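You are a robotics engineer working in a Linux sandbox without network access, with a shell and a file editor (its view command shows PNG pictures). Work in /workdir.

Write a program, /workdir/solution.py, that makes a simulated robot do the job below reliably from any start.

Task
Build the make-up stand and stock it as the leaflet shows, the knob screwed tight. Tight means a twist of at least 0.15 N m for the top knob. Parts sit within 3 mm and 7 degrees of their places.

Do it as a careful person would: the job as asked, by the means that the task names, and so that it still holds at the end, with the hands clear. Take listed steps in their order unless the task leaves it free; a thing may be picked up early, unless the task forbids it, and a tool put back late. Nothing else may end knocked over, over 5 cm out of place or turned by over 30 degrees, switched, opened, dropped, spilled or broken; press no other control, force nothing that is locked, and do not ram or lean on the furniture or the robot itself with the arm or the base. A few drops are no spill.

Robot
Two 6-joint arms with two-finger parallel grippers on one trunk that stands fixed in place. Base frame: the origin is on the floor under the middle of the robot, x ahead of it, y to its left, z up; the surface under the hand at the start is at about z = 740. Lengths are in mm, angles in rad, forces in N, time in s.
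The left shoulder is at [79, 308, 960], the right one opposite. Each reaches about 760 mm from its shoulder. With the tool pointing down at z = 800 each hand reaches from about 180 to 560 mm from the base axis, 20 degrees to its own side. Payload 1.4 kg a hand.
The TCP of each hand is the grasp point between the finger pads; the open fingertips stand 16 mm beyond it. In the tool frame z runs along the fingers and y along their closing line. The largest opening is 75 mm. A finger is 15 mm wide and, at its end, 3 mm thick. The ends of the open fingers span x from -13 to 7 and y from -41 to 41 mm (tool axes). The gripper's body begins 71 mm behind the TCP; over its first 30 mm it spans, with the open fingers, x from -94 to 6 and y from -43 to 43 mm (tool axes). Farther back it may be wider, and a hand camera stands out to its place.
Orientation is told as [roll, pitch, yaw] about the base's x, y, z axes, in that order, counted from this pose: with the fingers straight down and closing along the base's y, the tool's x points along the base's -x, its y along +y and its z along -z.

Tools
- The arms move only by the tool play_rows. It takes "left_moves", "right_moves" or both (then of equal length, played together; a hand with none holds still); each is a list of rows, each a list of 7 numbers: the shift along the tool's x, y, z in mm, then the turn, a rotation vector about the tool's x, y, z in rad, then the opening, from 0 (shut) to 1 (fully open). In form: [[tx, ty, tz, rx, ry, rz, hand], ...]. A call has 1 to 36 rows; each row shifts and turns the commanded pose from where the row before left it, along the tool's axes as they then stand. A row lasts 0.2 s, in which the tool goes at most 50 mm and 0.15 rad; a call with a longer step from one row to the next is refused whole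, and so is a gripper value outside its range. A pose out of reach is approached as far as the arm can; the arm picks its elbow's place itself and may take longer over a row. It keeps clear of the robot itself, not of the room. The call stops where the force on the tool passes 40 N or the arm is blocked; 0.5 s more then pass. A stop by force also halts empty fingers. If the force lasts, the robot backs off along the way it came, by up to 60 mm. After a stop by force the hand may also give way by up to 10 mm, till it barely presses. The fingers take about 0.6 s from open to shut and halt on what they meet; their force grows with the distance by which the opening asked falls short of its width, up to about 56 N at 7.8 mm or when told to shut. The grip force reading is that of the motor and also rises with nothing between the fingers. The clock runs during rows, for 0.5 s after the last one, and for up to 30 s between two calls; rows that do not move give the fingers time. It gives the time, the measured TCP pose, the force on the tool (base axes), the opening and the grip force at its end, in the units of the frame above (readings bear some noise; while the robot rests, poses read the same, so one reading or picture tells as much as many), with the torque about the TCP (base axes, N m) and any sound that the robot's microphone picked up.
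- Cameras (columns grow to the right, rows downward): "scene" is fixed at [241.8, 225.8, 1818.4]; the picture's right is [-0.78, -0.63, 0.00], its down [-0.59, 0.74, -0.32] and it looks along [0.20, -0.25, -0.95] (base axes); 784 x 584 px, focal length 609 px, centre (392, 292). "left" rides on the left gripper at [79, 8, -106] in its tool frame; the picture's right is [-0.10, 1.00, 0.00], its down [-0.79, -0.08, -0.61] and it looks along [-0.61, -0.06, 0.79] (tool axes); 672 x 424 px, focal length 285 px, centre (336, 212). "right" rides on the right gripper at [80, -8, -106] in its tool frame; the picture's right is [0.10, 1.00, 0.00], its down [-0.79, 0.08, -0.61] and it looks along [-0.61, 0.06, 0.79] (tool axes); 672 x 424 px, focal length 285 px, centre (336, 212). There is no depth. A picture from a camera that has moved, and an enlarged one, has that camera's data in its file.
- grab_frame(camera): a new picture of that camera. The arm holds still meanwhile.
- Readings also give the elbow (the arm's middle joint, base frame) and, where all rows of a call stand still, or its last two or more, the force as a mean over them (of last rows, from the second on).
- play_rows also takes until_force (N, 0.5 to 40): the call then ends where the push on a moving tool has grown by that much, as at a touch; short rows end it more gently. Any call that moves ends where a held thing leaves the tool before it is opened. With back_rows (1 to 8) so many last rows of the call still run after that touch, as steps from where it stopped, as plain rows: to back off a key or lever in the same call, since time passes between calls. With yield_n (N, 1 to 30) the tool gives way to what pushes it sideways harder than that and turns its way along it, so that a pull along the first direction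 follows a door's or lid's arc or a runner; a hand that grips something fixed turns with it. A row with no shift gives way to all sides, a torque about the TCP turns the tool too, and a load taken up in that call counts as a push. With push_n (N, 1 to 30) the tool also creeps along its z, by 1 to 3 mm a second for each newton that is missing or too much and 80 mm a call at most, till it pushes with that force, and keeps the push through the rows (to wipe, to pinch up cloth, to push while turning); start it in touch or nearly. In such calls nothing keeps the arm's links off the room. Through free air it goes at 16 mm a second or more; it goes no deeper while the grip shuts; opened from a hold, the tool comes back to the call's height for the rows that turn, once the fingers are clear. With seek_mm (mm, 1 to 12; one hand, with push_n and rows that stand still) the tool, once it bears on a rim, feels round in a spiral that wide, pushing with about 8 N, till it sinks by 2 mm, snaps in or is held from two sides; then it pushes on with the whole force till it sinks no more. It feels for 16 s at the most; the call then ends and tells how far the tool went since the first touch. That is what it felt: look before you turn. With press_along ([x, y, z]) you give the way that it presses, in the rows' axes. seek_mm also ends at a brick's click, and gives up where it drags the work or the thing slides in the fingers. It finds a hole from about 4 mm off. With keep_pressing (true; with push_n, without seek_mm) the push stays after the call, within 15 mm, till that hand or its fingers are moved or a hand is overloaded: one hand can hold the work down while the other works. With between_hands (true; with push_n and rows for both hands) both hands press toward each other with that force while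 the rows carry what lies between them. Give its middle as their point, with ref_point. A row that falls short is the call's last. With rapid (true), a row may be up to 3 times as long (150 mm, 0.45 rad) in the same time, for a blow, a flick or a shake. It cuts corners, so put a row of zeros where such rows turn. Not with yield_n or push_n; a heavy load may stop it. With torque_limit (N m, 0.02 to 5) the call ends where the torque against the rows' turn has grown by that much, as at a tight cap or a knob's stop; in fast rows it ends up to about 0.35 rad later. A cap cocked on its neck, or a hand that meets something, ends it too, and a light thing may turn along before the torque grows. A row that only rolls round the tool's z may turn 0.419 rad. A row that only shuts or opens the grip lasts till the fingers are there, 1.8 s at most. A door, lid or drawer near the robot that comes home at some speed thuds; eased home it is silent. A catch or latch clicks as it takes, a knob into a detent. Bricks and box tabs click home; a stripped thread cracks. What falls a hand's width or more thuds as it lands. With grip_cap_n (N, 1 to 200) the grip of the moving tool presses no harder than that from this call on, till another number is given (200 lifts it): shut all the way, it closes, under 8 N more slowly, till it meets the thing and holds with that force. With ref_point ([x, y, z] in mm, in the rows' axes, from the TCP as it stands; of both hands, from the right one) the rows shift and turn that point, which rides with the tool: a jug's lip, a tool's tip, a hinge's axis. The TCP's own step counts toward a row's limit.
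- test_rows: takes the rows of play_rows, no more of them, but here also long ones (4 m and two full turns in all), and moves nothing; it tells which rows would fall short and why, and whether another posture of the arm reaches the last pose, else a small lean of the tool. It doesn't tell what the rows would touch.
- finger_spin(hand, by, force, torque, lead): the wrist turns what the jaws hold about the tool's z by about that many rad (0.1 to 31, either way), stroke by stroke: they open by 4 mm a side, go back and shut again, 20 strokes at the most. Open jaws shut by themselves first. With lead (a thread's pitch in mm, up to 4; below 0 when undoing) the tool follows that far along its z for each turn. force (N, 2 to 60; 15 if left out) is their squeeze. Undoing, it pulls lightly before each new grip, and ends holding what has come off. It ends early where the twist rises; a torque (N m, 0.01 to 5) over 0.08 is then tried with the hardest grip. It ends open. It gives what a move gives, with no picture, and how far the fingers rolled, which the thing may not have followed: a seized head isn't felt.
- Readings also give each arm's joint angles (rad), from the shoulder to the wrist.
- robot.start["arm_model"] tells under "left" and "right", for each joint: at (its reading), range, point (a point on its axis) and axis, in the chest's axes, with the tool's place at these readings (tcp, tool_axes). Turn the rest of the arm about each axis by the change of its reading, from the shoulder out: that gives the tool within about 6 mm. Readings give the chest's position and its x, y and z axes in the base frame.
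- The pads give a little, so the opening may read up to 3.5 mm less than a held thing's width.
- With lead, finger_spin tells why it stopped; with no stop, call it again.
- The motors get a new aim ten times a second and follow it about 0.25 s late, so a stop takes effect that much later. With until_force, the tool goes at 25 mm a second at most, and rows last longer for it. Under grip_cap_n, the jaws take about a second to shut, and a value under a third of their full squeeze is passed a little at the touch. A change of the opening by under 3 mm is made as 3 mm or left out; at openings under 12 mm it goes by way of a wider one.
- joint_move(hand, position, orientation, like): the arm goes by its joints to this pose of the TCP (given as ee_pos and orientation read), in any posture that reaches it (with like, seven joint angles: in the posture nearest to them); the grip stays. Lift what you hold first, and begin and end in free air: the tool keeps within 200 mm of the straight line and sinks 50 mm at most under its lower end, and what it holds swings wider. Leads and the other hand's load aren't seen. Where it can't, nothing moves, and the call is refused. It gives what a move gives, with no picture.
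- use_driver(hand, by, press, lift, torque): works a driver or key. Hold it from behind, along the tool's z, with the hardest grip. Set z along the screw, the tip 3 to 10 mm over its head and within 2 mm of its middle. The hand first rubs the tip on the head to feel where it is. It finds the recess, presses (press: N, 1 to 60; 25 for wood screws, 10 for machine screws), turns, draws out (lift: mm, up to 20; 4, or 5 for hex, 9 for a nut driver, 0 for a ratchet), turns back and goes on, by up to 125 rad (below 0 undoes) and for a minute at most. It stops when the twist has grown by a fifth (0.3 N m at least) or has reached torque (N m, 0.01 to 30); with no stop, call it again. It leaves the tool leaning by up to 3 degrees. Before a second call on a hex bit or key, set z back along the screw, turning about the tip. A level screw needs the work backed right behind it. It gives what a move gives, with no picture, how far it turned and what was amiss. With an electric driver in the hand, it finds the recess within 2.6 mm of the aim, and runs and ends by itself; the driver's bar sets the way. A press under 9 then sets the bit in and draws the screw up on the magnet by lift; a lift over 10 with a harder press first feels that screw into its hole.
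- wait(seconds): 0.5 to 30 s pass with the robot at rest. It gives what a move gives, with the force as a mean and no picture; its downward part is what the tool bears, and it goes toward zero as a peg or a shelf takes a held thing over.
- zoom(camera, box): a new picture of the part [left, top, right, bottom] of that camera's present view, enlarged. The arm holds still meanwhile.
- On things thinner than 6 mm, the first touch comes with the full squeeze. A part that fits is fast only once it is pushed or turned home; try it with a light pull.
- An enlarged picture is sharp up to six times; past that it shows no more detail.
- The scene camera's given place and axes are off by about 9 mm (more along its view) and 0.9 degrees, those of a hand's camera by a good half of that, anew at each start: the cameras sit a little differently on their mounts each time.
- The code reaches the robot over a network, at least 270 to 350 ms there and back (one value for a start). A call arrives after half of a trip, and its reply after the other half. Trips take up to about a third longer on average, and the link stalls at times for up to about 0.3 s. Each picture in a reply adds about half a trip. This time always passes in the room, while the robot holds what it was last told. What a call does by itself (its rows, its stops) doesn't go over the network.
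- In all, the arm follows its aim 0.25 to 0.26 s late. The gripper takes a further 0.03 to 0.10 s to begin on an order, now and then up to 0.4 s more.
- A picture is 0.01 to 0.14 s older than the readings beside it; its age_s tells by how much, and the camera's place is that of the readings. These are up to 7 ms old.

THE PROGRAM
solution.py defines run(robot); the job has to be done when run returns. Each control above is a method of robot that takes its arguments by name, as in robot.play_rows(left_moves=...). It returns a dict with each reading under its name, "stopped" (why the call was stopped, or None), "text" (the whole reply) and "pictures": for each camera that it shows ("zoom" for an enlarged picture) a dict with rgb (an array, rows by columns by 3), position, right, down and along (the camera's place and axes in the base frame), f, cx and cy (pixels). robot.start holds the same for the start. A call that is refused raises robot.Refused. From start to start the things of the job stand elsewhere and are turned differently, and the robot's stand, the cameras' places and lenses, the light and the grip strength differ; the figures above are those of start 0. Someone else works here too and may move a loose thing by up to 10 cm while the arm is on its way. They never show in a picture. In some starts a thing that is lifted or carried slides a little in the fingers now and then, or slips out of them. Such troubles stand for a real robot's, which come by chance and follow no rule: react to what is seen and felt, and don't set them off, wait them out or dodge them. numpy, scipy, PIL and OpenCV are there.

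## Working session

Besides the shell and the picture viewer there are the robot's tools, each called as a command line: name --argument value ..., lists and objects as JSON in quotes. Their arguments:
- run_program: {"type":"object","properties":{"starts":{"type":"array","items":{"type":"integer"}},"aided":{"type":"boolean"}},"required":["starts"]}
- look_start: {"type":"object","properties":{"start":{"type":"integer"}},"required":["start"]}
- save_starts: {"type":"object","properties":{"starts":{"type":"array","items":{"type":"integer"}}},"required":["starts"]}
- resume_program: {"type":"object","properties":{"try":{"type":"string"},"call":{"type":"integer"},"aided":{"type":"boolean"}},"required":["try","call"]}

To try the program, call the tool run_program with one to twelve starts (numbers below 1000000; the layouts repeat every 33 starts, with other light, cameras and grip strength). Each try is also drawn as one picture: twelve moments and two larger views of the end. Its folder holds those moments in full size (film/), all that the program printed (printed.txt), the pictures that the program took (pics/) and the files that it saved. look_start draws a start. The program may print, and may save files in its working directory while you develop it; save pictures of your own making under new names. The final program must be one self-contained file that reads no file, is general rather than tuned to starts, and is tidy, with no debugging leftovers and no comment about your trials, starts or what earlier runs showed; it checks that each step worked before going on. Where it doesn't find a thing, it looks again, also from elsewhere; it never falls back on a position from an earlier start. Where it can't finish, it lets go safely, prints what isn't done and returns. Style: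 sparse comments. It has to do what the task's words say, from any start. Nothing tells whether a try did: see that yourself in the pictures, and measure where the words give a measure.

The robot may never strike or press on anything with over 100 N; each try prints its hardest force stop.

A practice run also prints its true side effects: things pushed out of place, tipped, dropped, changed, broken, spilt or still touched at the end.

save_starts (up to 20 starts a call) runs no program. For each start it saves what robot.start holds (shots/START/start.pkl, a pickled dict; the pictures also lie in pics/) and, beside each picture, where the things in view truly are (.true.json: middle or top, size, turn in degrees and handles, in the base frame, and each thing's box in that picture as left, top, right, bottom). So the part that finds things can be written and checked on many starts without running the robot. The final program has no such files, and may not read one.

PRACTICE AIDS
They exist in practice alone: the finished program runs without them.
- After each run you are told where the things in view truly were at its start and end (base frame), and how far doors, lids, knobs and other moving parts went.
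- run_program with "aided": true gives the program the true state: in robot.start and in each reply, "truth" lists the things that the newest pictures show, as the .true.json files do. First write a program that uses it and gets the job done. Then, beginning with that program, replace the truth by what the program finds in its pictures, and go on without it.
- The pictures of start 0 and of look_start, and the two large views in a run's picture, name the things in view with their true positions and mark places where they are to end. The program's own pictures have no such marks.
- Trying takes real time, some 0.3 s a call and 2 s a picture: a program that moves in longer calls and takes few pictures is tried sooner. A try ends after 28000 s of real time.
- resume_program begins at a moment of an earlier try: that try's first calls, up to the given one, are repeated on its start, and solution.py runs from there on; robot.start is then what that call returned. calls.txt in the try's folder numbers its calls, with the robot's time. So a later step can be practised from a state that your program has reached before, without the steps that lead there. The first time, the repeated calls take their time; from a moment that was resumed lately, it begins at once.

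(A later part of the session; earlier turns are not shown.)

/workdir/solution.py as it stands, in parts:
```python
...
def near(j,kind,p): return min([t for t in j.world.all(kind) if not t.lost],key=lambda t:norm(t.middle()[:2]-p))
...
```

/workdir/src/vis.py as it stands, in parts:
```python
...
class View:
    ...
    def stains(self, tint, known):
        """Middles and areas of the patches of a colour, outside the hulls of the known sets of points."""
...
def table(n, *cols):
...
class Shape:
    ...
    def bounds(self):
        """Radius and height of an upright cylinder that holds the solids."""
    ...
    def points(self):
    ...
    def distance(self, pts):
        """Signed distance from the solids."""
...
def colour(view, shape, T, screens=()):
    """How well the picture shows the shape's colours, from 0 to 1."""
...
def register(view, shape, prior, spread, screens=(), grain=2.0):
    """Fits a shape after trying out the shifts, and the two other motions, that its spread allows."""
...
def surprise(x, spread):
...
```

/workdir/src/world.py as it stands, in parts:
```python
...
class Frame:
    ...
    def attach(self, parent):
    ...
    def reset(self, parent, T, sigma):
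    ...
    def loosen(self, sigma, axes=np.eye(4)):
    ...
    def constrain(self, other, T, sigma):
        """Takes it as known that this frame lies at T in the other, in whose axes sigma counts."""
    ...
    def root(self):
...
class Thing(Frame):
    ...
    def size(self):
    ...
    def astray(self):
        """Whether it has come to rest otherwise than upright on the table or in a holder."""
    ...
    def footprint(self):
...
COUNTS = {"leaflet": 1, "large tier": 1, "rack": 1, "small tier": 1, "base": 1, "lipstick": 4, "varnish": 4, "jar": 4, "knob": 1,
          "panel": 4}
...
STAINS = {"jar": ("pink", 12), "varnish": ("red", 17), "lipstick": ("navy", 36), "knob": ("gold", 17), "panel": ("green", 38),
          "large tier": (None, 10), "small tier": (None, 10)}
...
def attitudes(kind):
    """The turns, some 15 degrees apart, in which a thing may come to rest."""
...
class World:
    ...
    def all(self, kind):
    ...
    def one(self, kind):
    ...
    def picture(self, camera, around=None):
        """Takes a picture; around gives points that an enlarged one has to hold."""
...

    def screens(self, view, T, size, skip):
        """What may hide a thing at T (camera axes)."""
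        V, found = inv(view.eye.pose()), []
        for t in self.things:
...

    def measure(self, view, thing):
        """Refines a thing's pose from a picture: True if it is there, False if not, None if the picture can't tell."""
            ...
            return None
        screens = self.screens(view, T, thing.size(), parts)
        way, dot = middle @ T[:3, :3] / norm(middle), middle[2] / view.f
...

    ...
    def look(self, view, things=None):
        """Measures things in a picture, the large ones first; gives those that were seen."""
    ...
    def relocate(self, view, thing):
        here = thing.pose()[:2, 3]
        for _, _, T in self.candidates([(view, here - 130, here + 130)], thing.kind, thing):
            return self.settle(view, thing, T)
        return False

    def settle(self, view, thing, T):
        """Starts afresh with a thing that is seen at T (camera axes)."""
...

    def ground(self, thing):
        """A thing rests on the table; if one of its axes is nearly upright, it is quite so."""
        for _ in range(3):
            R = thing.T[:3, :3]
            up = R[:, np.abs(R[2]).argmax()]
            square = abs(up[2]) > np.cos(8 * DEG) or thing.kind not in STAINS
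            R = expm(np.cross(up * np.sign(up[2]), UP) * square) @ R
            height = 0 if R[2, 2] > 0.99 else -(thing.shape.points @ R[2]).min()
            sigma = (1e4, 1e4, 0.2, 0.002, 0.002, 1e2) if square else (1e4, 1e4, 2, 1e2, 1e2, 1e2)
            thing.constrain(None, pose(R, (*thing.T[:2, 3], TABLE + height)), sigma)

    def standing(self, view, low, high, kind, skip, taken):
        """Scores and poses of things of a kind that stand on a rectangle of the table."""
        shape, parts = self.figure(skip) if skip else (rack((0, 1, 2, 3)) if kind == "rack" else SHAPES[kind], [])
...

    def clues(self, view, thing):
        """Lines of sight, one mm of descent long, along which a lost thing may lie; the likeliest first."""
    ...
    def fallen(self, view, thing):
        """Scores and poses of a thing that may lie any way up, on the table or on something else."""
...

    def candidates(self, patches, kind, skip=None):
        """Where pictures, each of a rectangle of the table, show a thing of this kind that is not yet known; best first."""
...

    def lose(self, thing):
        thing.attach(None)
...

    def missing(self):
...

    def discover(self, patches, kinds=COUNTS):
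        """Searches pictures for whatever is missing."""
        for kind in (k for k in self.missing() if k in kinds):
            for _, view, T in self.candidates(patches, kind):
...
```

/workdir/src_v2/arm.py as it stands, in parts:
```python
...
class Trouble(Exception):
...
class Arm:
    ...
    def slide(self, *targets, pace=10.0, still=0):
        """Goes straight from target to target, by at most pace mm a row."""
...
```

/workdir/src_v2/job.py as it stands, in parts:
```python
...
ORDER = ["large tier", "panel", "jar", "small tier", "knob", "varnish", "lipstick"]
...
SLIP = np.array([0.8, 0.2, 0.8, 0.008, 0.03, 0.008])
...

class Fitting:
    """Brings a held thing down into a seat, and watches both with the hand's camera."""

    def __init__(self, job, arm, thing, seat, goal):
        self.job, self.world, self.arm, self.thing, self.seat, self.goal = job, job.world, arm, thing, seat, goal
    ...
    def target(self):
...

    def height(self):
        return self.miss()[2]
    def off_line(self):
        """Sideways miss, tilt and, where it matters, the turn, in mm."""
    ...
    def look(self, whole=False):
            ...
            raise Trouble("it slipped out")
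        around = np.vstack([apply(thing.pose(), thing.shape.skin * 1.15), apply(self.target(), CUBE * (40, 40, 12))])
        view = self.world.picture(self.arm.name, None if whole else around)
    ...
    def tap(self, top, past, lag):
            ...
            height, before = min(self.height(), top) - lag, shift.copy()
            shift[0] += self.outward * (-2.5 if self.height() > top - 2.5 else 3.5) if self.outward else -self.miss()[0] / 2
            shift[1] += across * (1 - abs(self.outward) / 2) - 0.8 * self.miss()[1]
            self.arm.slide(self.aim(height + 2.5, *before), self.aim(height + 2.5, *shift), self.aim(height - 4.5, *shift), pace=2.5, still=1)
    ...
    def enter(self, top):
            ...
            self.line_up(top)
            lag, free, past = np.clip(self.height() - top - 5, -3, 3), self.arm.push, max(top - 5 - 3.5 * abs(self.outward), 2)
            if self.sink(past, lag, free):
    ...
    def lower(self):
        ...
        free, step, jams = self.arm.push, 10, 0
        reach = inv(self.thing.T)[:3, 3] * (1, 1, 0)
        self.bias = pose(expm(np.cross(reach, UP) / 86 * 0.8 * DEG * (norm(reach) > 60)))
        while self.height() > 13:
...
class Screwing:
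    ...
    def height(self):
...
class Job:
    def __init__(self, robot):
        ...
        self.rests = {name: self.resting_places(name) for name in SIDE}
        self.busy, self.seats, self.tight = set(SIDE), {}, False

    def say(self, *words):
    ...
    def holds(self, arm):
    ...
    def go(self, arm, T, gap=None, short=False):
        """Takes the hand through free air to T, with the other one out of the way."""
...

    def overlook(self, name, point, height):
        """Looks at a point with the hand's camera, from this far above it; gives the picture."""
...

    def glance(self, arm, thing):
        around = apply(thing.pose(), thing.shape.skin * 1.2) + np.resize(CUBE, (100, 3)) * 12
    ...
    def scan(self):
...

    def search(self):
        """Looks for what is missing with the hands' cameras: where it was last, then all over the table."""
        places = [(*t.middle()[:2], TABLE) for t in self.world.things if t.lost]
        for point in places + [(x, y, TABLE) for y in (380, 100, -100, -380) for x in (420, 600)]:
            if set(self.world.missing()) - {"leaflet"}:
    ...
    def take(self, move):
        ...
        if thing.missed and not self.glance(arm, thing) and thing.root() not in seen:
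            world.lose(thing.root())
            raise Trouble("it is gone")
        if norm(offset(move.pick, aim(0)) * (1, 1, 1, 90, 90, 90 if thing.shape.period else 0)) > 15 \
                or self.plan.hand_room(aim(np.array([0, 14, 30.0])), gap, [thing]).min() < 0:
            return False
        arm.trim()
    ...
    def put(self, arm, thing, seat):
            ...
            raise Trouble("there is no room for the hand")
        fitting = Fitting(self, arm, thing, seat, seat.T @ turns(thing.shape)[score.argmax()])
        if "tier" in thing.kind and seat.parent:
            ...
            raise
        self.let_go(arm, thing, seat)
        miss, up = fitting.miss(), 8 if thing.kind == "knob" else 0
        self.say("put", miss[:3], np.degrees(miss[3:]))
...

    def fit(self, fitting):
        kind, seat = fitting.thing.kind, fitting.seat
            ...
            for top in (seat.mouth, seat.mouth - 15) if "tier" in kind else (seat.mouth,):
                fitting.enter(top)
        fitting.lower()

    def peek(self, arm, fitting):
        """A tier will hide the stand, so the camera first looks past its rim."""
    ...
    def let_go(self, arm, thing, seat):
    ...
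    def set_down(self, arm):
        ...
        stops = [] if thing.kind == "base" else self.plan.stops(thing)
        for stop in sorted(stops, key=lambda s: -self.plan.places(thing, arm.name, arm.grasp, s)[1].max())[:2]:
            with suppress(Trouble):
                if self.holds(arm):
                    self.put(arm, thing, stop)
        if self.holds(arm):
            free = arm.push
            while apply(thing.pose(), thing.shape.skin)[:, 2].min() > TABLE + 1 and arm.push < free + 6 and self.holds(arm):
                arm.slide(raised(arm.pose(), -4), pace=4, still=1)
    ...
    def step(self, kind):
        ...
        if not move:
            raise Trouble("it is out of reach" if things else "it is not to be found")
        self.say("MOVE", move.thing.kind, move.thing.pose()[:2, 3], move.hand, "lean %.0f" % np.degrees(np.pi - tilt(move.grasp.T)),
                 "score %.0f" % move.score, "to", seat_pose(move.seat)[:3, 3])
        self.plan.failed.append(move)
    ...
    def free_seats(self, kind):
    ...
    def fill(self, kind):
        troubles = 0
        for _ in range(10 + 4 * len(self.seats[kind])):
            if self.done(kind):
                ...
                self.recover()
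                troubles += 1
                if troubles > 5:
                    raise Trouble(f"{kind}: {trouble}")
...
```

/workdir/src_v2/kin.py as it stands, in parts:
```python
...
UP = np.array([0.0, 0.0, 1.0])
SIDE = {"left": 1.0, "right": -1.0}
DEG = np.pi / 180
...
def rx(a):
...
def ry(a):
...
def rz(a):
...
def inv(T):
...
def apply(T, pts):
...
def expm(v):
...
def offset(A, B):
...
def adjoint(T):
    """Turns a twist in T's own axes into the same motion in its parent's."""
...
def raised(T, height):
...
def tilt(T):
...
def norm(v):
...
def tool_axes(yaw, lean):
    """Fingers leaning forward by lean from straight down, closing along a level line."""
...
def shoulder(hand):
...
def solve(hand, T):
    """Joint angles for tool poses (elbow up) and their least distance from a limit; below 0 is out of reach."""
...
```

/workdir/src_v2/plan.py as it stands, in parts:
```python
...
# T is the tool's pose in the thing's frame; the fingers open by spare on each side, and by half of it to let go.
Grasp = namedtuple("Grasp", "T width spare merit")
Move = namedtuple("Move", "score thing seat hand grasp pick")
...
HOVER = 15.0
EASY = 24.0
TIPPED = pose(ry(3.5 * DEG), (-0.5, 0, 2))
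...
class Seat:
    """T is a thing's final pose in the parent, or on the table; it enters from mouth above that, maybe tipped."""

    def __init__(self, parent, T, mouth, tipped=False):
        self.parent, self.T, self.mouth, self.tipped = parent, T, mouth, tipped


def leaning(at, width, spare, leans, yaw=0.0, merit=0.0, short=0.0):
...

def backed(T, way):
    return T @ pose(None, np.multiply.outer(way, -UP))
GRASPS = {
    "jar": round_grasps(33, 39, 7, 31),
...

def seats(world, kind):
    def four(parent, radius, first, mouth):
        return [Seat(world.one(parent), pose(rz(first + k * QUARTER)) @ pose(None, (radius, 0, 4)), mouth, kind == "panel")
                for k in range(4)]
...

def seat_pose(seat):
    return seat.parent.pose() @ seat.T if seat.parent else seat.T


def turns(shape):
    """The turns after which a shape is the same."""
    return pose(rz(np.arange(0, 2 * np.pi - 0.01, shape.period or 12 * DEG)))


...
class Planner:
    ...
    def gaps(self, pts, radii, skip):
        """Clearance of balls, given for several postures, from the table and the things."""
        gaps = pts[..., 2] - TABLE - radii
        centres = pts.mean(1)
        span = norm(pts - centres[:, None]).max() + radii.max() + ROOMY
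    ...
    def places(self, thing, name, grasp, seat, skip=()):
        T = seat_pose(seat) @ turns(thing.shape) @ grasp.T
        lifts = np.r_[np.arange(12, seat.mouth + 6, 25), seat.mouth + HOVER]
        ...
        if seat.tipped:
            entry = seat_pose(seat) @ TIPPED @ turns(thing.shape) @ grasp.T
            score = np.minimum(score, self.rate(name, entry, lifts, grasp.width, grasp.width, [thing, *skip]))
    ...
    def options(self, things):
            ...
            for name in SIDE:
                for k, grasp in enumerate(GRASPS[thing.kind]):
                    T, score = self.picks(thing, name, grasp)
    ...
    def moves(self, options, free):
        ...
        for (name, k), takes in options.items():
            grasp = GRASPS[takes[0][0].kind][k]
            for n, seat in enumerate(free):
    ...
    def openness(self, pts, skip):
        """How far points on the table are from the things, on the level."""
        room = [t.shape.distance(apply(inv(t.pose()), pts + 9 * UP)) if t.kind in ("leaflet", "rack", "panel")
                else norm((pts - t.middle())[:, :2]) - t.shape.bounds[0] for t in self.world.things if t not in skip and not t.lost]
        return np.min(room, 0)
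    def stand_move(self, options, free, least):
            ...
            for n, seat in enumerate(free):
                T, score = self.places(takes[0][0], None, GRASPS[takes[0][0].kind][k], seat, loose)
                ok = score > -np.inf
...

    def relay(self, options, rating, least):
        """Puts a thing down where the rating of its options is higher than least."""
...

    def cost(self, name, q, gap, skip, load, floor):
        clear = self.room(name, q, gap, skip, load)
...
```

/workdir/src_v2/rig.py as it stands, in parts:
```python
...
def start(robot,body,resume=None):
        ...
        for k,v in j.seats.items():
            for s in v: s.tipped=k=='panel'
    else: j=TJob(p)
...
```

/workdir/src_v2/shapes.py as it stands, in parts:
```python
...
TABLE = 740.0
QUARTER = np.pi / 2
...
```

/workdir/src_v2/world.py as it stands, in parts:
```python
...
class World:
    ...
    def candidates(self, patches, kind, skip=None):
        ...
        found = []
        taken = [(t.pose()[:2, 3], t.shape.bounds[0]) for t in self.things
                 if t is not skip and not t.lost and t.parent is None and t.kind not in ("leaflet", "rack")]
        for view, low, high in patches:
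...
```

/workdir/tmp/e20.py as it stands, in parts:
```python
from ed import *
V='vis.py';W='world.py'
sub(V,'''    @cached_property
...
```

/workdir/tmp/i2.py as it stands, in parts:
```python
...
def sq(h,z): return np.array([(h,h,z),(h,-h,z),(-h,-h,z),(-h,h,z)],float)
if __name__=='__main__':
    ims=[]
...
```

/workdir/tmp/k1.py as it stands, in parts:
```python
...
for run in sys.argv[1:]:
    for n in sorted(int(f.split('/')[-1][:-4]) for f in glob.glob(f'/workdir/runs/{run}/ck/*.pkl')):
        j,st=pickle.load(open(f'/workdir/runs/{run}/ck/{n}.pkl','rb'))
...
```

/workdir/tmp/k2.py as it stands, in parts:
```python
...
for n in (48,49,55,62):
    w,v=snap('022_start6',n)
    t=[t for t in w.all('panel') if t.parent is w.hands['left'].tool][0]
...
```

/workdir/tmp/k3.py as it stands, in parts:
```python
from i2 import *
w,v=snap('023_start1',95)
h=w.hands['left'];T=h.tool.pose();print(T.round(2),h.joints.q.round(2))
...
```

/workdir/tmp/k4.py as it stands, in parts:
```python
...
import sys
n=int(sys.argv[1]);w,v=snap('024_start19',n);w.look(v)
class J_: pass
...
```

View /workdir/a.png

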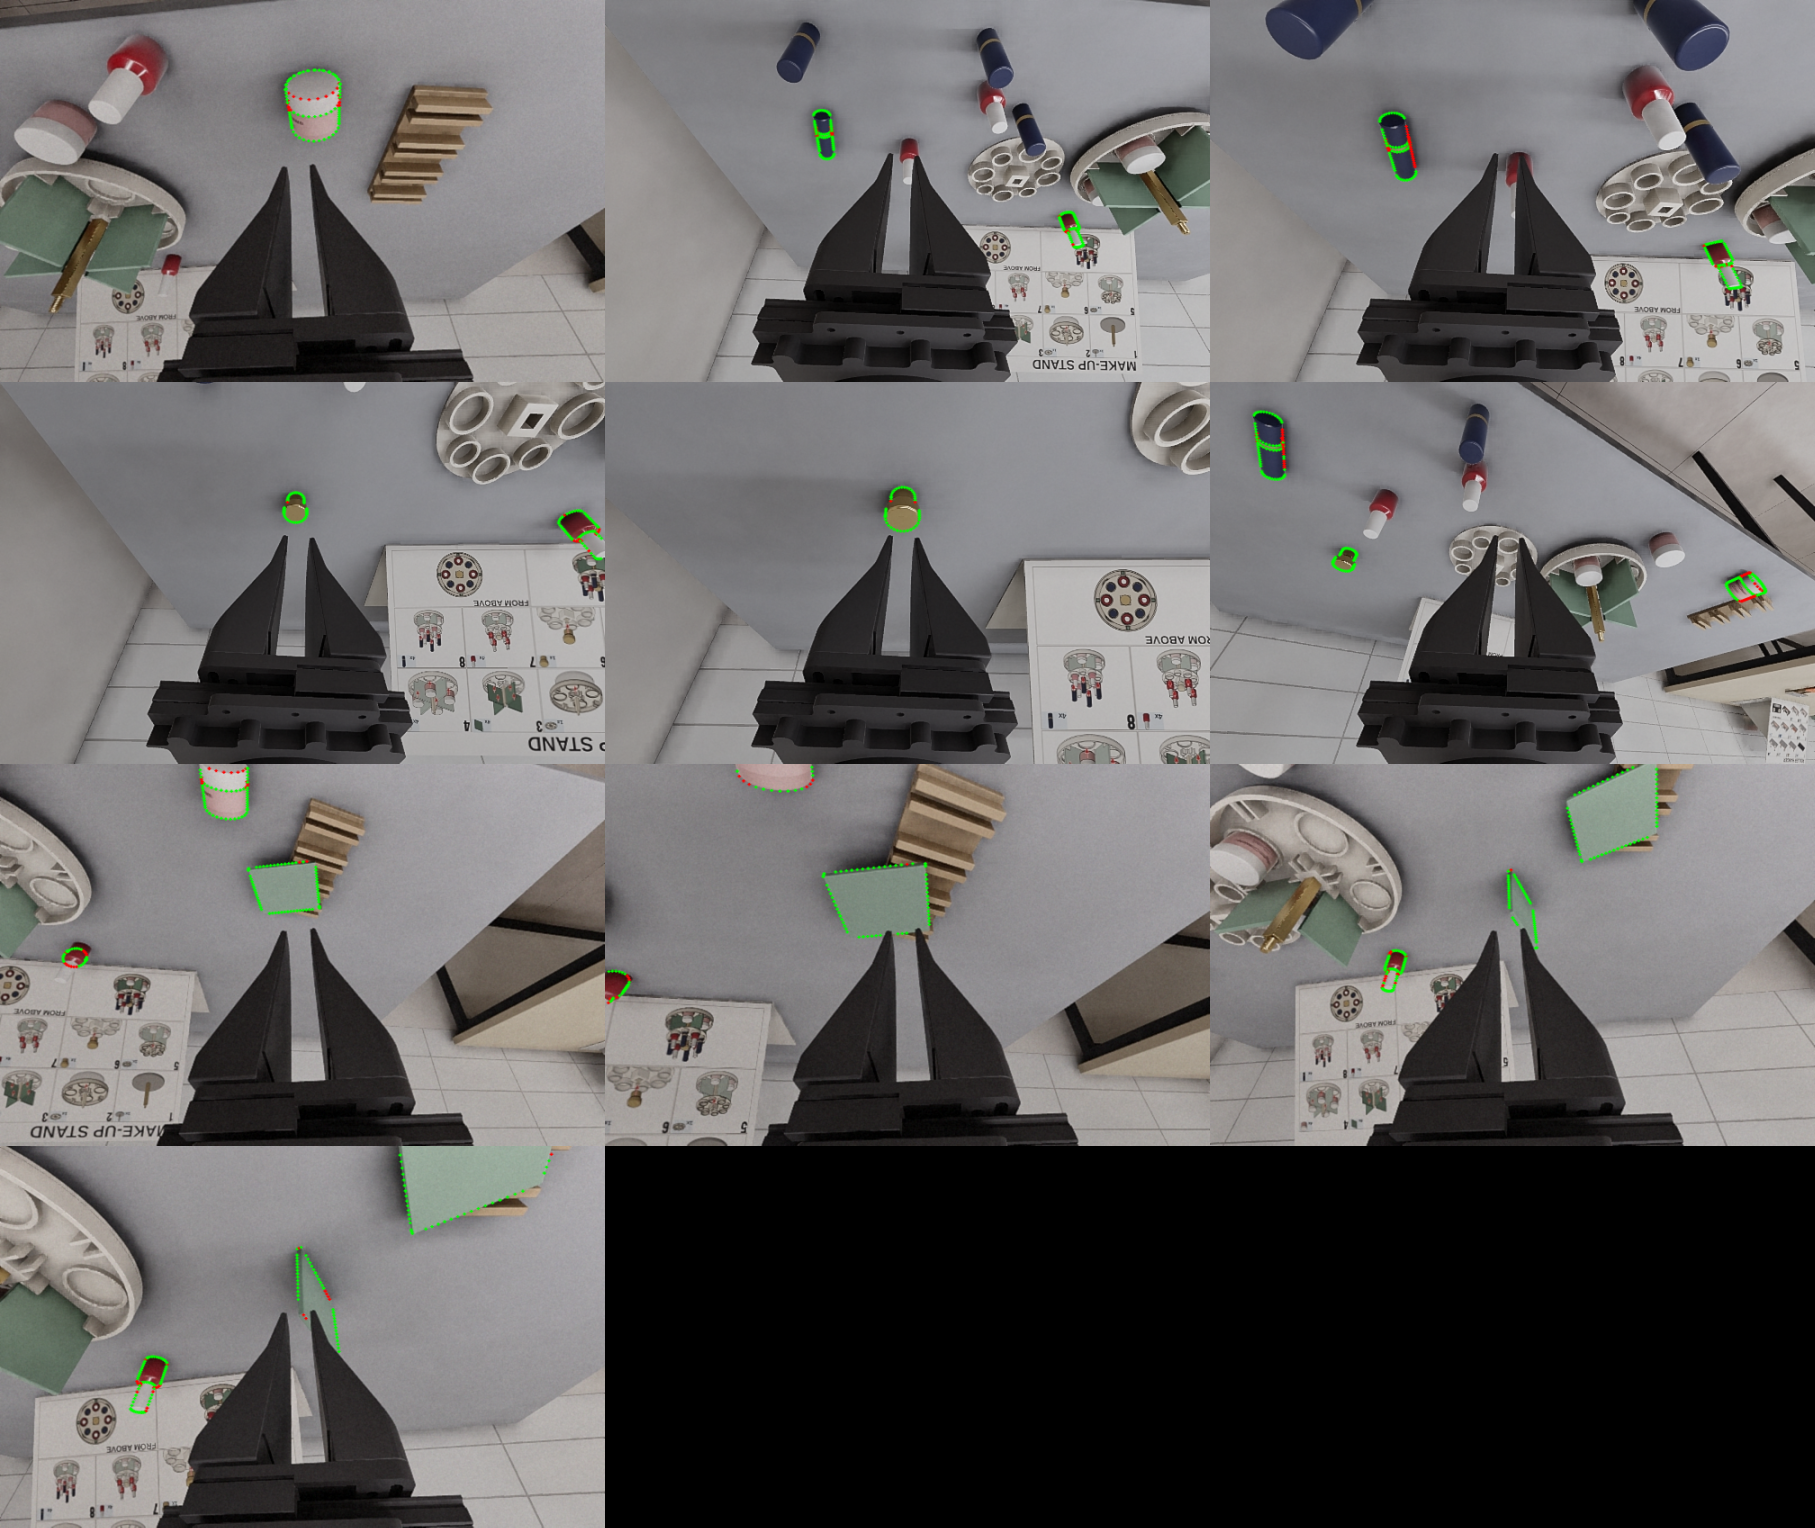

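```bash
cd /workdir; cat > tmp/e21.py <<'E'
from ed import *
W='world.py';P='plan.py';J='job.py'
old=open('/workdir/src_v2/world.py').read()
cand=old[old.index("    def candidates(self"):old.index("    def lose(self")]
cand=cand.replace('''taken = [(t.pose()[:2, 3], t.shape.bounds[0]) for t in self.things
                 if t is not skip''','''taken = [t.footprint() for t in self.things if t is not skip''').replace("self.screens(view, T,","self.screens(camera, T,")
cut(W,"    def standing(self,","    def lose(self, thing):",cand+'''    def clues(self, view, thing, near):
        """Places on the table, nearest first, toward which a picture shows a lost thing's colour."""
        camera, tint, places = view.eye.pose(), STAINS[thing.kind][0], []
        if not tint:
            return [near]
        alike = (thing.kind, "leaflet") + ("rack", "base") * (tint == "gold")
        known = [apply(inv(camera) @ t.pose(), t.shape.points) for t in self.things if t.kind in alike and not t.lost]
        for middle, area in view.stains(tint, known):
            ray = camera[:3, :3] @ view.ray(middle)
            far = (camera[2, 3] - near[2]) / max(-ray[2], 0.01)
            place = camera[:3, 3] + far * ray
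            if 240 < place[0] < 850 and abs(place[1]) < 650 and 100 < area * (far / view.f) ** 2 < 12 * thing.size() ** 2:
                places.append(place)
        return sorted(places, key=lambda p: norm(p - near))

    def guesses(self, view, thing, place):
        """Poses in which a thing seen toward a place may lie, on the table or on something else."""
        camera, shape, R = view.eye.pose(), thing.shape, attitudes(thing.kind)
        (tint, height), eye = STAINS[thing.kind], camera[:3, 3]
        ray, under = (place - eye) / (eye[2] - place[2]), (shape.points @ R[:, 2].T).min(0) - height * R[:, 2, 2]
        tops = [(t, apply(t.pose(), t.shape.skin)[:, 2].max()) for t in self.things if not t.lost and 45 < t.size() < 100]
        levels = {round((z - TABLE) / 24) * 24 for t, z in tops
                  if z < eye[2] - 80 and norm((eye + ray * (eye[2] - z) - t.middle())[:2]) < t.size() + thing.size() / 2}
        reach, square, found = (0.45 * thing.size() if tint else 70) * view.f / (eye[2] - TABLE), np.abs(R[:, 2]).max(1) > 0.99, []
        for level in levels | {0}:
            poses = inv(camera) @ pose(R, eye + np.outer(eye[2] - TABLE - level + under, ray)) @ pose(None, -height * UP)
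            for some in (poses[square], poses[~square]):
                found += search(view, shape.rough or shape, some, reach, (), max(2.0, reach / 11), 70)[:6]
        return [camera @ T for _, T in sorted(found, key=lambda f: -f[0])[:14]]

    def agreement(self, thing, T, sights):
        """Fits a guess to several pictures in turn, each with its camera; gives a score and the pose."""
        shape, total = thing.shape, 0.0
        A = adjoint(pose(None, UP * shape.bounds[1] / 2))
        S = A * np.square([5, 5, 5, 0.1, 0.1, 0.33 if shape.period == QUARTER else 0.1]) @ A.T
        for view, camera in sights:
            U, S = inv(camera) @ T, S + A * np.square([0.8, 0.8, 0.8, 0.008, 0.008, 0.008]) @ A.T
            screens = self.screens(camera, U, thing.size(), [thing])
            f = register(view, shape, U, S, screens)
            total += f.quality * f.count / (f.count + 12) + 0.3 * (colour(view, shape, f.T, screens) - 1) - 0.005 * surprise(offset(U, f.T), S)
            T, S = camera @ f.T, np.linalg.inv(np.linalg.inv(S) + f.info)
        pts = apply(T, shape.points)
        low = pts[:, 2].min() - TABLE
        beside = min(t.shape.distance(apply(inv(t.pose()), pts)).min() for t in self.things if not t.lost)
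        unsupported = max(abs(min(low, beside)) - 3, 0) / 80 + 0.08 * (beside > 6 and np.abs(T[2, :3]).max() < 0.97)
        return total / len(sights) - unsupported, T

''')
cut(W,"    def settle(self, view, thing, T):","    def ground(self",'''    def settle(self, view, thing, T, doubt=0.1):
        """Starts afresh with a thing that is seen at T (camera axes), its distance unsure by the share doubt."""
        thing.reset(view.eye, T, np.array([40, 40, 40, 1, 1, 1]) * doubt)
        way = T[:3, 3] @ T[:3, :3] * doubt
        self.filter.P[thing.at, thing.at][:3, :3] += np.outer(way, way)
        thing.attach(None)
        thing.lost = False
        if apply(thing.T, thing.shape.points)[:, 2].min() < TABLE + 5 or doubt > 0.05:
            self.ground(thing)
        return self.measure(view, thing)

''')
sub(W,'''    def screens(self, view, T, size, skip):
        """What may hide a thing at T (camera axes)."""
        V, found = inv(view.eye.pose()), []''','''    def screens(self, camera, T, size, skip):
        """What may hide a thing at T (camera axes)."""
        V, found = inv(camera), []''')
sub(W,"screens = self.screens(view, T, thing.size(), parts)","screens = self.screens(view.eye.pose(), T, thing.size(), parts)")
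sub(W,'''    def discover(self, patches, kinds=COUNTS):
        """Searches pictures for whatever is missing."""
        for kind in (k for k in self.missing() if k in kinds):''','''    def discover(self, patches, kinds=COUNTS):
        """Searches pictures for whatever is missing and stands on the table."""
        for kind in (k for k in self.missing() if k in kinds and k != "panel"):''')
sub(W,'''        here = thing.pose()[:2, 3]
        for _, _, T in self.candidates([(view, here - 130, here + 130)], thing.kind, thing):
            return self.settle(view, thing, T)
        return False''','''        here = thing.pose()[:2, 3]
        found = [] if thing.astray() else self.candidates([(view, here - 130, here + 130)], thing.kind, thing)
        return bool(found) and self.settle(view, thing, found[0][2])''')
sub(W,"square = abs(up[2]) > np.cos(8 * DEG) or thing.kind not in STAINS","square = abs(up[2]) > np.cos(8 * DEG) or thing.kind not in STAINS")
sub(W,"height = 0 if R[2, 2] > 0.99 else -(thing.shape.points @ R[2]).min()","height = 0 if R[2, 2] > 0.9999 else -(thing.shape.points @ R[2]).min()")

# planner
sub(P,'Grasp = namedtuple("Grasp", "T width spare merit")','Grasp = namedtuple("Grasp", "T width spare merit")')
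sub(P,'''    """T is a thing's final pose in the parent, or on the table; it enters from mouth above that, maybe tipped."""

    def __init__(self, parent, T, mouth, tipped=False):
        self.parent, self.T, self.mouth, self.tipped = parent, T, mouth, tipped
''','''    """A place at T in the parent, or on the table. A thing enters from mouth above it, maybe tipped, and ends at rest in it."""

    def __init__(self, parent, T, mouth, tipped=False, rest=np.eye(4)):
        self.parent, self.T, self.mouth, self.tipped, self.rest = parent, T, mouth, tipped, rest

    def pose(self):
        return self.parent.pose() @ self.T if self.parent else self.T
''')
sub(P,'''def seat_pose(seat):
    return seat.parent.pose() @ seat.T if seat.parent else seat.T


''','')
sub(P,'''def backed(T, way):''','''def lying_grasps(at, width, spare, depth, leans, yaw=0.0):
    """For a thing on its side; the fingertips go down by depth past its middle."""
    return [leaning(at, width, spare, [lean], yaw, short=max(16 + (4.6 * abs(np.cos(lean * DEG)) - depth) / abs(np.sin(lean * DEG)), 0))[0]
            ._replace(merit=-5) for lean in leans]


def tipped_grasps(head, foot, depth):
    """Those at the head stand a round thing up or carry it lying; those at the foot lay it down from upside down."""
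    return (lying_grasps(head[0] * UP, head[1], 7, depth, (-48, -55, -70, -90, 50, 56, 63, 90, 110, 128))
            + lying_grasps(foot[0] * UP, foot[1], 7, depth, (-127, 138)))


def backed(T, way):''')
sub(P,'''

def seats(world, kind):''','''
# More grasps, for things that have fallen.
RESCUES = {
    "jar": tipped_grasps((31, 39), (7, 38.6), 15),
    "varnish": tipped_grasps((55, 16.4), (10, 26.6), 10),
    "lipstick": tipped_grasps((57, 20), (12, 20), 7.5),
    "knob": tipped_grasps((24, 28), (6, 21.4), 11),
    "panel": lying_grasps(58 * UP, 69, 3, 1.9, (-45, -54, -70, -90, 48, 56, 90, 115), QUARTER)
    + leaning(66 * UP, 69, 3, (-30, -15, 0), QUARTER, -3)
    + [g._replace(merit=-5) for x, leans in ((-22, (35, 55, 63)), (0, (-35, -18)), (22, (-35, -52, -60)))
       for g in leaning((x, 0, 63), 5, 7, leans)],
}


def grasps(kind):
    return GRASPS[kind] + RESCUES.get(kind, [])


def seats(world, kind):''')
sub(P,'''    return pose(rz(np.arange(0, 2 * np.pi - 0.01, shape.period or 12 * DEG)))
''','''    T = pose(rz(np.arange(0, 2 * np.pi - 0.01, shape.period or 12 * DEG)))
    return np.vstack([T, T @ pose(rx(np.pi), 76 * UP)]) if shape is SHAPES["panel"] else T
''')
sub(P,"        gaps = pts[..., 2] - TABLE - radii\n","        gaps = pts[..., 2] - TABLE - np.where(radii > 0, radii, -2)\n")
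sub(P,'"""Clearance of balls, given for several postures, from the table and the things."""','"""Clearance of balls, given for several postures, from the things and the table, which fingertips may graze."""')
sub(P,"T = seat_pose(seat) @ turns(thing.shape) @ grasp.T","T = seat.pose() @ seat.rest @ turns(thing.shape) @ grasp.T")
sub(P,"entry = seat_pose(seat) @ TIPPED","entry = seat.pose() @ TIPPED")
sub(P,"for k, grasp in enumerate(GRASPS[thing.kind]):","for k, grasp in enumerate(grasps(thing.kind) if thing.astray() else GRASPS[thing.kind]):")
sub(P,"grasp = GRASPS[takes[0][0].kind][k]","grasp = grasps(takes[0][0].kind)[k]")
sub(P,"GRASPS[takes[0][0].kind][k], seat, loose","grasps(takes[0][0].kind)[k], seat, loose")
sub(P,'''if t.kind in ("leaflet", "rack", "panel")
                else''','''if t.kind in ("leaflet", "rack", "panel") or t.astray()
                else''')
cut(P,"    def relay(self, options","    def cost(self",'''    def beds(self, thing):
        """Free places where a thing can lie on its side, turned every way."""
        half = thing.shape.bounds[1] / 2
        rest = pose(ry(QUARTER) @ rz(QUARTER), (-half, 0, 2.4 if thing.kind == "panel" else thing.shape.bounds[0]))
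        spots = self.spots(50, 30)
        spots = spots[self.openness(spots, [thing]) > thing.size() + 25]
        found = []
        for name in SIDE:
            out = spots - shoulder(name)
            for k in np.argsort(np.abs(norm(out[:, :2]) - 330) - np.minimum(self.openness(spots, [thing]), 130))[:3]:
                found += [Seat(None, pose(rz(np.arctan2(out[k, 1], out[k, 0]) + a * QUARTER), spots[k]), 0, rest=rest) for a in range(4)]
        return found

    def relay(self, options, stops, rating, least):
        """Puts a thing down where the rating of its options is higher than least."""
        best = None
        for thing in {t: 0 for takes in options.values() for t, _, _ in takes}:
            mine = {key: [take for take in takes if take[0] is thing] for key, takes in options.items()}
            home = thing.parent, thing.T
            for stop in stops(thing):
                for there in self.moves({key: takes for key, takes in mine.items() if takes}, [stop]):
                    thing.parent, thing.T = stop.parent, stop.T @ stop.rest
                    onward = rating(self.options([thing]))
                    thing.parent, thing.T = home
                    if onward > least:
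                        best, least = there, onward + 1
            if best:
                return best

    def rescue(self, thing, free):
        """The next move for a fallen thing: into a seat, else upright to a stop, else to where it lies better."""
        def best(options, places):
            return max((m for place in places for m in self.moves(options, [place])), key=lambda m: m.score, default=None)

        def righting(options):
            move = best(options, stops)
            return move.score if move else -np.inf

        options, stops = self.options([thing]), self.stops(thing)
        stops = stops[::1 + len(stops) // 6]
        seated, stood = best(options, free), best(options, stops)
        if seated and seated.score > (stood.score - 6 if stood else 0):
            return seated
        return stood or "tier" not in thing.kind and self.relay(options, self.beds, righting, -np.inf)

    def next_move(self, things, free):
        """The move to make next: into a seat if that is easy, else one that makes it so."""
        def seating(options):
            return max((m.score for m in self.moves(options, free)), default=-np.inf)

        def by_faces(options):
            return max((takes[0][1] for (_, k), takes in options.items() if grasps("panel")[k].width < 60), default=-np.inf)

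        for move in (self.rescue(thing, free) for thing in things if thing.astray()):
            if move:
                return move
        things = [thing for thing in things if not thing.astray()]
        if not things:
            return None
        options = self.options(things)
        moves = self.moves(options, free)
        easy = [m for m in moves if m.score > EASY]
        if easy:
            return min(easy, key=lambda m: m.score)
        best = max(moves, key=lambda m: m.score, default=None)
        least = best.score + 4 if best else -np.inf
        move = self.world.one("small tier").seat is None and self.stand_move(options, free, least)
        if things[0].kind == "panel":
            return move or best or self.relay(options, self.stops, by_faces, by_faces(options) + 1)
        return move or self.relay(options, self.stops, seating, least) or best

''')

# job
cut(J,"    def __init__(self, job, arm, thing, seat, goal):","    def height(self):",'''    def __init__(self, job, arm, thing, seat, rest):
        self.job, self.world, self.arm, self.thing, self.seat, self.rest = job, job.world, arm, thing, seat, rest
        self.bias = TIPPED if seat.tipped else pose()

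    def aim(self, height, x=0.0, y=0.0, turn=0.0):
        return self.seat.pose() @ pose(rz(turn), (x, y, height)) @ self.bias @ self.rest @ inv(self.thing.T)

    def miss(self):
        return offset(self.seat.pose(), self.thing.pose() @ inv(self.bias @ self.rest))

''')
sub(J,"apply(self.target(), CUBE * (40, 40, 12))","apply(self.seat.pose(), CUBE * (40, 40, 12))")
sub(J,"shift[0] += self.outward * (-2.5 if self.height() > top - 2.5 else 3.5) if self.outward else -self.miss()[0] / 2","shift[0] += (-2.5 if self.height() > top - 2.5 else 3.5) if self.seat.tipped else -self.miss()[0] / 2")
sub(J,"across * (1 - abs(self.outward) / 2)","across * (1 - self.seat.tipped / 2)")
sub(J,"3.5 * abs(self.outward)","3.5 * self.seat.tipped")
sub(J,'''        reach = inv(self.thing.T)[:3, 3] * (1, 1, 0)
        self.bias = pose(expm(np.cross(reach, UP) / 86 * 0.8 * DEG * (norm(reach) > 60)))''','''        reach = (self.rest @ inv(self.thing.T))[:3, 3] * (1, 1, 0)
        self.bias = pose(expm(np.cross(reach, UP) / 86 * 0.8 * DEG * (norm(reach) > 60)))''')
cut(J,"    def overlook(self","    def glance(self",'''    def overlook(self, name, point, height, gap=12, side=0.0):
        """Brings the hand's camera this high above a point, to look at it from behind or from a side; False if it can't."""
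        arm, out = self.arms[name], rz(side) @ (point - shoulder(name)) * (1, 1, 0)
        for lean in np.array([15, 28, 40, 50]) * DEG:
            T = pose(tool_axes(np.arctan2(out[1], out[0]), lean))
            eye = point + height * (UP - np.tan(lean + 0.38) * out / norm(out))
            T[:3, 3] = eye - (T @ arm.hand.eye.T)[:3, 3]
            q, margin = solve(name, T)
            if margin > 0.1 and self.plan.room(name, q[None], gap)[0] > 35:
                self.go(arm, T, gap)
                return True
        return False

    def inspect(self, name, point, height):
        """Looks at a part of the table for whatever is missing."""
        world = self.world
        if not self.overlook(name, np.asarray(point, float), height):
            return False
        view = world.picture(name)
        world.look(view)
        dropped = [t for t in world.things if t.lost and t.kind in STAINS]
        world.discover([(view, (230, -620), (830, 620))], [k for k in COUNTS if k in ("large tier", "small tier") or k not in [t.kind for t in dropped]])
        for thing, places in [(t, world.clues(view, t, np.r_[t.middle()[:2], TABLE + 15])) for t in dropped if t.lost]:
            for place in places[:2]:
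                if thing.lost and all(norm(place - p) > 40 for kind, p in self.examined if kind == thing.kind):
                    self.examined.append((thing.kind, place))
                    self.examine(thing, place)
        return True

    def examine(self, thing, place):
        """Looks closely from several sides to tell how a lost thing lies."""
        world, sights, best = self.world, [], []
        for name in sorted(SIDE, key=lambda name: -SIDE[name] * place[1]):
            for side in (0, 0.8, -0.8):
                if len(sights) < 3 and any(self.overlook(name, place, height, 75, side) for height in (190, 250)):
                    world.look(world.picture(name))
                    view = world.picture(name, place + CUBE * (thing.size() + 12))
                    for spot in world.clues(view, thing, place)[:1]:
                        sights.insert(0, (view, view.eye.pose()))
                        poses = [T for _, T in best[:5]] + world.guesses(view, thing, spot)
                        best = sorted((world.agreement(thing, T, sights) for T in poses), key=lambda b: -b[0])
                        self.say("examine", *("%.2f/%.0f" % (s, np.degrees(tilt(T))) for s, T in best[:8]))
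                    if not best or best[0][0] < 0.2:
                        return
                    place = apply(best[0][1], STAINS[thing.kind][1] * UP)
        if best and best[0][0] > 0.42:
            view, camera = sights[0]
            world.settle(view, thing, inv(view.eye.pose()) @ best[0][1], 0.03)
            self.say("found", thing.kind, thing.middle(), np.degrees(tilt(thing.pose())))
            any(self.claim(thing, seat) for seat in self.free_seats(thing.kind) + self.plan.stops(thing) if seat.parent)

    def claim(self, thing, seat):
        """Notes it if a thing sits in this seat."""
        up = 8 if thing.kind == "knob" else 0
        goals = raised(seat.T, up) @ turns(thing.shape)
        x = offset(seat.parent.pose() @ goals, thing.pose())
        k = norm(x[:, 3:]).argmin()
        if not (norm(x[k, :2]) < 4 and abs(x[k, 2]) < 2.5 and norm(x[k, 3:5]) < 0.1 and abs(x[k, 5]) < 0.15):
            return False
        thing.attach(seat.parent)
        thing.constrain(seat.parent, goals[k], (0.5, 0.5, 0.4 + up, 0.01, 0.01, 0.03 if thing.shape.period else 8))
        thing.seat = seat if seat in self.seats[thing.kind] else None
        return True

''')
sub(J,'''        places = [(*t.middle()[:2], TABLE) for t in self.world.things if t.lost]
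''','''        places, self.examined = [(*t.middle()[:2], TABLE) for t in self.world.things if t.lost], []
''')
sub(J,"self.busy, self.seats, self.tight = set(SIDE), {}, False","self.busy, self.seats, self.examined, self.tight = set(SIDE), {}, [], False")
sub(J,"fitting = Fitting(self, arm, thing, seat, seat.T @ turns(thing.shape)[score.argmax()])","fitting = Fitting(self, arm, thing, seat, seat.rest @ turns(thing.shape)[score.argmax()])")
cut(J,"        miss, up = fitting.miss(), 8 if","    def fit(self",'''        self.say("put", fitting.miss()[:3], np.degrees(fitting.miss()[3:]))
        if thing.missed and not self.glance(arm, thing):
            self.world.lose(thing)
        elif seat.parent and not self.claim(thing, seat):
            thing.attach(None)

''')
sub(J,"seat_pose(move.seat)[:3, 3]","move.seat.pose()[:3, 3]")
sub(J,'''            world.lose(thing.root())
            raise Trouble("it is gone")''','''            world.lose(thing.root())
            raise Trouble("it is gone")
        if thing.missed > 2:
            world.lose(thing)
            raise Trouble("it is gone")''')
sub(J,'''        with suppress(Trouble):
            self.scan()

''','''        with suppress(Trouble):
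            self.search(False)
        with suppress(Trouble):
            self.scan()

''')
sub(J,'''    def search(self):
        """Looks for what is missing with the hands' cameras: where it was last, then all over the table."""''','''    def search(self, everywhere=True):
        """Looks for what is missing with the hands' cameras: where it was last, then all over the table."""''')
sub(J,"for y in (380, 100, -100, -380) for x in (420, 600)]:","for y in (380, 100, -100, -380) for x in (420, 600) if everywhere]:")
sub('rig.py',"for s in v: s.tipped=k=='panel'","for s in v: s.tipped=k=='panel';s.rest=np.eye(4)\n        j.examined=[]")
E
PYTHONPATH=/workdir/tmp python tmp/e21.py; grep -n "seat_pose\|outward\|\.goal\|target()" src/*.py tmp/fake.py; cat tmp/fake.py
```

```text
src/plan.py:118:# Ways out of a place: straight up by so much, then to a point (outward, sideways, up).
src/vis.py:195:        """Rows of point, direction, outward, channel and sign as seen from eye, and which of them exist."""
src/vis.py:321:    """Pose of a shape (camera axes) from its edges; spread is the prior's covariance. All edges may lie a bit outward."""
import sys;sys.path.insert(0,'/workdir/src');sys.path.insert(0,'/workdir')
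import os;os.makedirs('/workdir/tmp/fk',exist_ok=True);os.chdir('/workdir/tmp/fk')
from kin import *
import pickle,cv2,solution
class Fake:
    class Refused(Exception): pass
    def __init__(s,n):
        s.start=pickle.load(open(f'/workdir/shots/{n}/start.pkl','rb'));s.r={k:v for k,v in s.start.items() if k!='pictures'};s.r.update(stopped=None,text='')
        s.T={h:read_pose(s.start,h) for h in SIDE}
    def play_rows(s,**kw):
        for h in SIDE:
            for row in kw.get(h+'_moves',[]):
                assert norm(row[:3])<=50 and norm(row[3:6])<=.15,row
                s.T[h]=nudge(s.T[h],row[:6]);s.r[h+'_finger_gap']=row[6]*75
            s.r[h+'_ee_pos']=s.T[h][:3,3].tolist();s.r[h+'_orientation']=Rot.from_matrix(s.T[h][:3,:3]@DOWN).as_euler('ZYX')[::-1].tolist()
        return dict(s.r)
    def joint_move(s,**kw): return dict(s.r)
    def grab_frame(s,camera): return {'pictures':{camera:s.start['pictures'][camera]}}
    def zoom(s,camera,box):
        p=dict(s.start['pictures'][camera]);H,W=p['rgb'].shape[:2];l,t,r,b=box;k=W/(r-l)
        p['rgb']=cv2.resize(p['rgb'][t:b,l:r],None,fx=k,fy=k);p['f']*=k;p['cx']=(p['cx']-l)*k;p['cy']=(p['cy']-t)*k
        return {'pictures':{'zoom':p}}
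solution.run(Fake(int(sys.argv[1])))
```

```bash
cd /workdir; cat > tmp/e22.py <<'E'
from ed import *
W='world.py';P='plan.py';J='job.py'
cut(W,"    def ground(self, thing):","    def candidates(",'''    def ground(self, thing):
        """A thing rests on the table; if it nearly stands or lies square on it, it quite does."""
        for _ in range(3):
            R = thing.T[:3, :3]
            k = np.abs(R[2]).argmax()
            up = R @ (R[2] * (np.eye(3)[k] if thing.shape.period or k == 2 else (1, 1, 0)))
            square = norm(up) > np.cos(8 * DEG) or thing.kind not in STAINS
            R = expm(np.cross(up / norm(up), UP) * square) @ R
            height = 0 if square and R[2, 2] > 0.9 else -(thing.shape.points @ R[2]).min()
            sigma = (1e4, 1e4, 0.2, 0.002, 0.002, 1e2) if square else (1e4, 1e4, 2, 1e2, 1e2, 1e2)
            thing.constrain(None, pose(R, (*thing.T[:2, 3], TABLE + height)), sigma)

''')
sub(W,"< 12 * thing.size() ** 2","< 8 * thing.size() ** 2")
sub(P,'''        half = thing.shape.bounds[1] / 2
        rest = pose(ry(QUARTER) @ rz(QUARTER), (-half, 0, 2.4 if thing.kind == "panel" else thing.shape.bounds[0]))
''','''        R = ry(QUARTER) @ rz(QUARTER * (thing.kind == "panel"))
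        rest = pose(R, (-thing.shape.bounds[1] / 2, 0, -(thing.shape.points @ R[2]).min()))
''')
sub(J,'''            view, camera = sights[0]
''','')
sub(J,'''        up = 8 if thing.kind == "knob" else 0
        goals''','''        up = np.clip(offset(seat.pose(), thing.pose())[2], 0, 8) if thing.kind == "knob" else 0
        goals''')
sub(J,"(0.5, 0.5, 0.4 + up, 0.01,","(0.5, 0.5, 0.4 + up / 2, 0.01,")
sub(J,'''self.plan.stops(thing)
        for stop in sorted''','''self.plan.stops(thing) + self.plan.beds(thing) * (thing.kind in RESCUES)
        for stop in sorted''')
sub(J,"key=lambda s: -self.plan.places(thing, arm.name, arm.grasp, s)[1].max())[:2]:","key=lambda s: 20 * tilt(s.rest) - self.plan.places(thing, arm.name, arm.grasp, s)[1].max())[:2]:")
cut(J,"        fitting = Fitting(self, arm, thing, seat, seat.rest","        self.let_go(arm, thing, seat)\n        self.say(\"put\"",'''        fittings = [Fitting(self, arm, thing, seat, seat.rest @ turn) for turn in turns(thing.shape)]
        on_post = [f for f in fittings if "tier" in thing.kind and seat.parent and f.off_line() < 8 and f.height() < seat.mouth]
        fitting = on_post[0] if on_post else fittings[score.argmax()]
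        if not on_post:
            self.bring(fitting)
        try:
            self.fit(fitting)
        except Trouble:
            if self.holds(arm):
                arm.lead = np.zeros(6)
                arm.slide(raised(arm.pose(), max(seat.mouth + 2 * HOVER - fitting.height(), HOVER)), pace=4)
            raise
''')
sub(J,'''    def fit(self, fitting):''','''    def bring(self, fitting):
        arm, thing, height = fitting.arm, fitting.thing, fitting.seat.mouth + HOVER
        if "tier" in thing.kind and fitting.seat.parent:
            self.peek(arm, fitting)
        self.go(arm, fitting.aim(height), short=True)
        thing.loosen(SLIP, inv(thing.T))
        fitting.look(whole=True)
        if norm(fitting.miss()[:3] - height * UP) > 12:
            self.go(arm, fitting.aim(height))

    def fit(self, fitting):''')
sub(J,'''                fitting.enter(top)
''','''                if fitting.height() > top - 12:
                    fitting.enter(top)
''')
sub(J,'''            raise Trouble("it is out of reach" if things else "it is not to be found")''','''            raise DeadEnd("it is out of reach" if things else "it is not to be found")''')
sub(J,"                troubles += 1\n                if troubles > 5:","                troubles += 3 if isinstance(trouble, DeadEnd) else 1\n                if troubles > 7:")
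sub(J,"class Fitting:","class DeadEnd(Trouble):\n    pass\n\n\nclass Fitting:")
sub(J,"for _ in range(10 + 4 * len(self.seats[kind])):","for _ in range(14 + 4 * len(self.seats[kind])):")
E
PYTHONPATH=/workdir/tmp python tmp/e22.py
cat > tmp/r1.py <<'E'
import sys;sys.path.insert(0,'/workdir/src')
from rig import *
import glob,copy as cp
def load(f):
    j,st=pickle.load(open(f,'rb'))
    for t in j.world.things: t.shape=SHAPES[t.kind]
    for k,v in j.seats.items():
        for s in v: s.tipped=k=='panel';s.rest=np.eye(4)
    return j
def stage(run,kind,left):
    for f in sorted(glob.glob(f'/workdir/runs/{run}/ck/*.pkl'),key=lambda f:int(f.split('/')[-1][:-4])):
        j=load(f)
        if len(j.free_seats(kind))==left and all(not j.free_seats(k) for k in ORDER[:ORDER.index(kind)]): return f
if __name__=='__main__':
  rng=np.random.default_rng(int(sys.argv[1]));N=int(sys.argv[2]);mode=sys.argv[3]
  for kind in sys.argv[4:]:
    res=[]
    for run in ('022_start4','022_start6','023_start1','023_start12','024_start19'):
        f=stage(run,kind,1 if kind=='knob' else 2)
        for n in range(N):
            j=load(f);t=[t for t in j.world.all(kind) if t.seat is None][0]
            spots=j.plan.spots(0,10);spots=spots[j.plan.openness(spots,[t])>t.size()+4]
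            p=spots[rng.integers(len(spots))]
            R=rz(rng.uniform(0,6.3))@(ry(QUARTER)@rz(QUARTER*(kind=='panel')) if mode=='lie' else ry(np.pi))
            T=pose(R,p-R@(UP*t.shape.bounds[1]/2));T[2,3]=TABLE-(t.shape.points@R[2]).min();t.parent=None;t.T=T
            t0=time.time();seq=''
            for k in range(5):
                m=j.plan.next_move([t],j.free_seats(kind))
                if not m: seq+='X';break
                if m.thing is not t: m.thing.T=m.seat.T;seq+='m';continue
                t.parent,t.T=m.seat.parent,m.seat.T@m.seat.rest
                if m.seat in j.seats[kind]: seq+='S';break
                seq+='b' if tilt(m.seat.rest)>1 else 'u'
            res.append(f"{seq}"+(f"({p[0]:.0f},{p[1]:.0f},r{min(norm((p-shoulder(h))[:2]) for h in SIDE):.0f},o{j.plan.openness(p[None],[t])[0]:.0f})" if 'S' not in seq else '')+(f'[{time.time()-t0:.0f}s]' if time.time()-t0>15 else ''))
    print(kind,' '.join(res),flush=True)
E
(OMP_NUM_THREADS=1 timeout 550 python tmp/r1.py 0 5 lie lipstick varnish knob &  OMP_NUM_THREADS=1 timeout 550 python tmp/r1.py 1 5 lie panel jar; wait)
```

```text
panel X(530,210,r479,o103) umS X(670,-400,r618,o76) X(690,-150,r648,o70) X(470,110,r452,o82) X(560,420,r514,o73) X(320,350,r265,o83) uS X(560,340,r502,o117) X(400,-190,r357,o62) S S X(660,70,r643,o68) S bS X(510,260,r452,o113) X(650,-270,r591,o100) X(690,90,r664,o60) X(680,170,r633,o76) X(510,240,r454,o95) X(570,310,r510,o57) X(600,170,r555,o82) X(580,290,r520,o79) X(640,-30,r640,o70) X(580,180,r534,o77)
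lipstick X(660,-290,r600,o155) X(600,70,r587,o51) S bS S X(490,230,r436,o45) bS X(610,40,r608,o47) S bS bS S S bS bS S S bS S X(690,60,r674,o59) S bS S S S
varnish bS S S X(630,-80,r611,o80) S bS S bS S S S bS S X(660,150,r618,o68) X(640,-250,r582,o115) S S S S bS S S S S S
jar bumS bumS umS bumS X(600,-100,r576,o75) S bS bS bS bS X(640,-60,r628,o41) bumS bumS bumS X(660,-60,r646,o52) bumS umS umS umS X(530,190,r483,o34) bumS X(680,310,r620,o143) umS umS X(650,180,r602,o40)
knob S bS bS X(680,50,r669,o82) bS bS S bS bS X(610,50,r604,o49) bS X(670,100,r642,o63) X(390,-280,r331,o45) bS bS S bS X(640,50,r632,o33) X(660,100,r632,o57) X(630,380,r576,o74) bS X(550,-280,r490,o36) S S S
```

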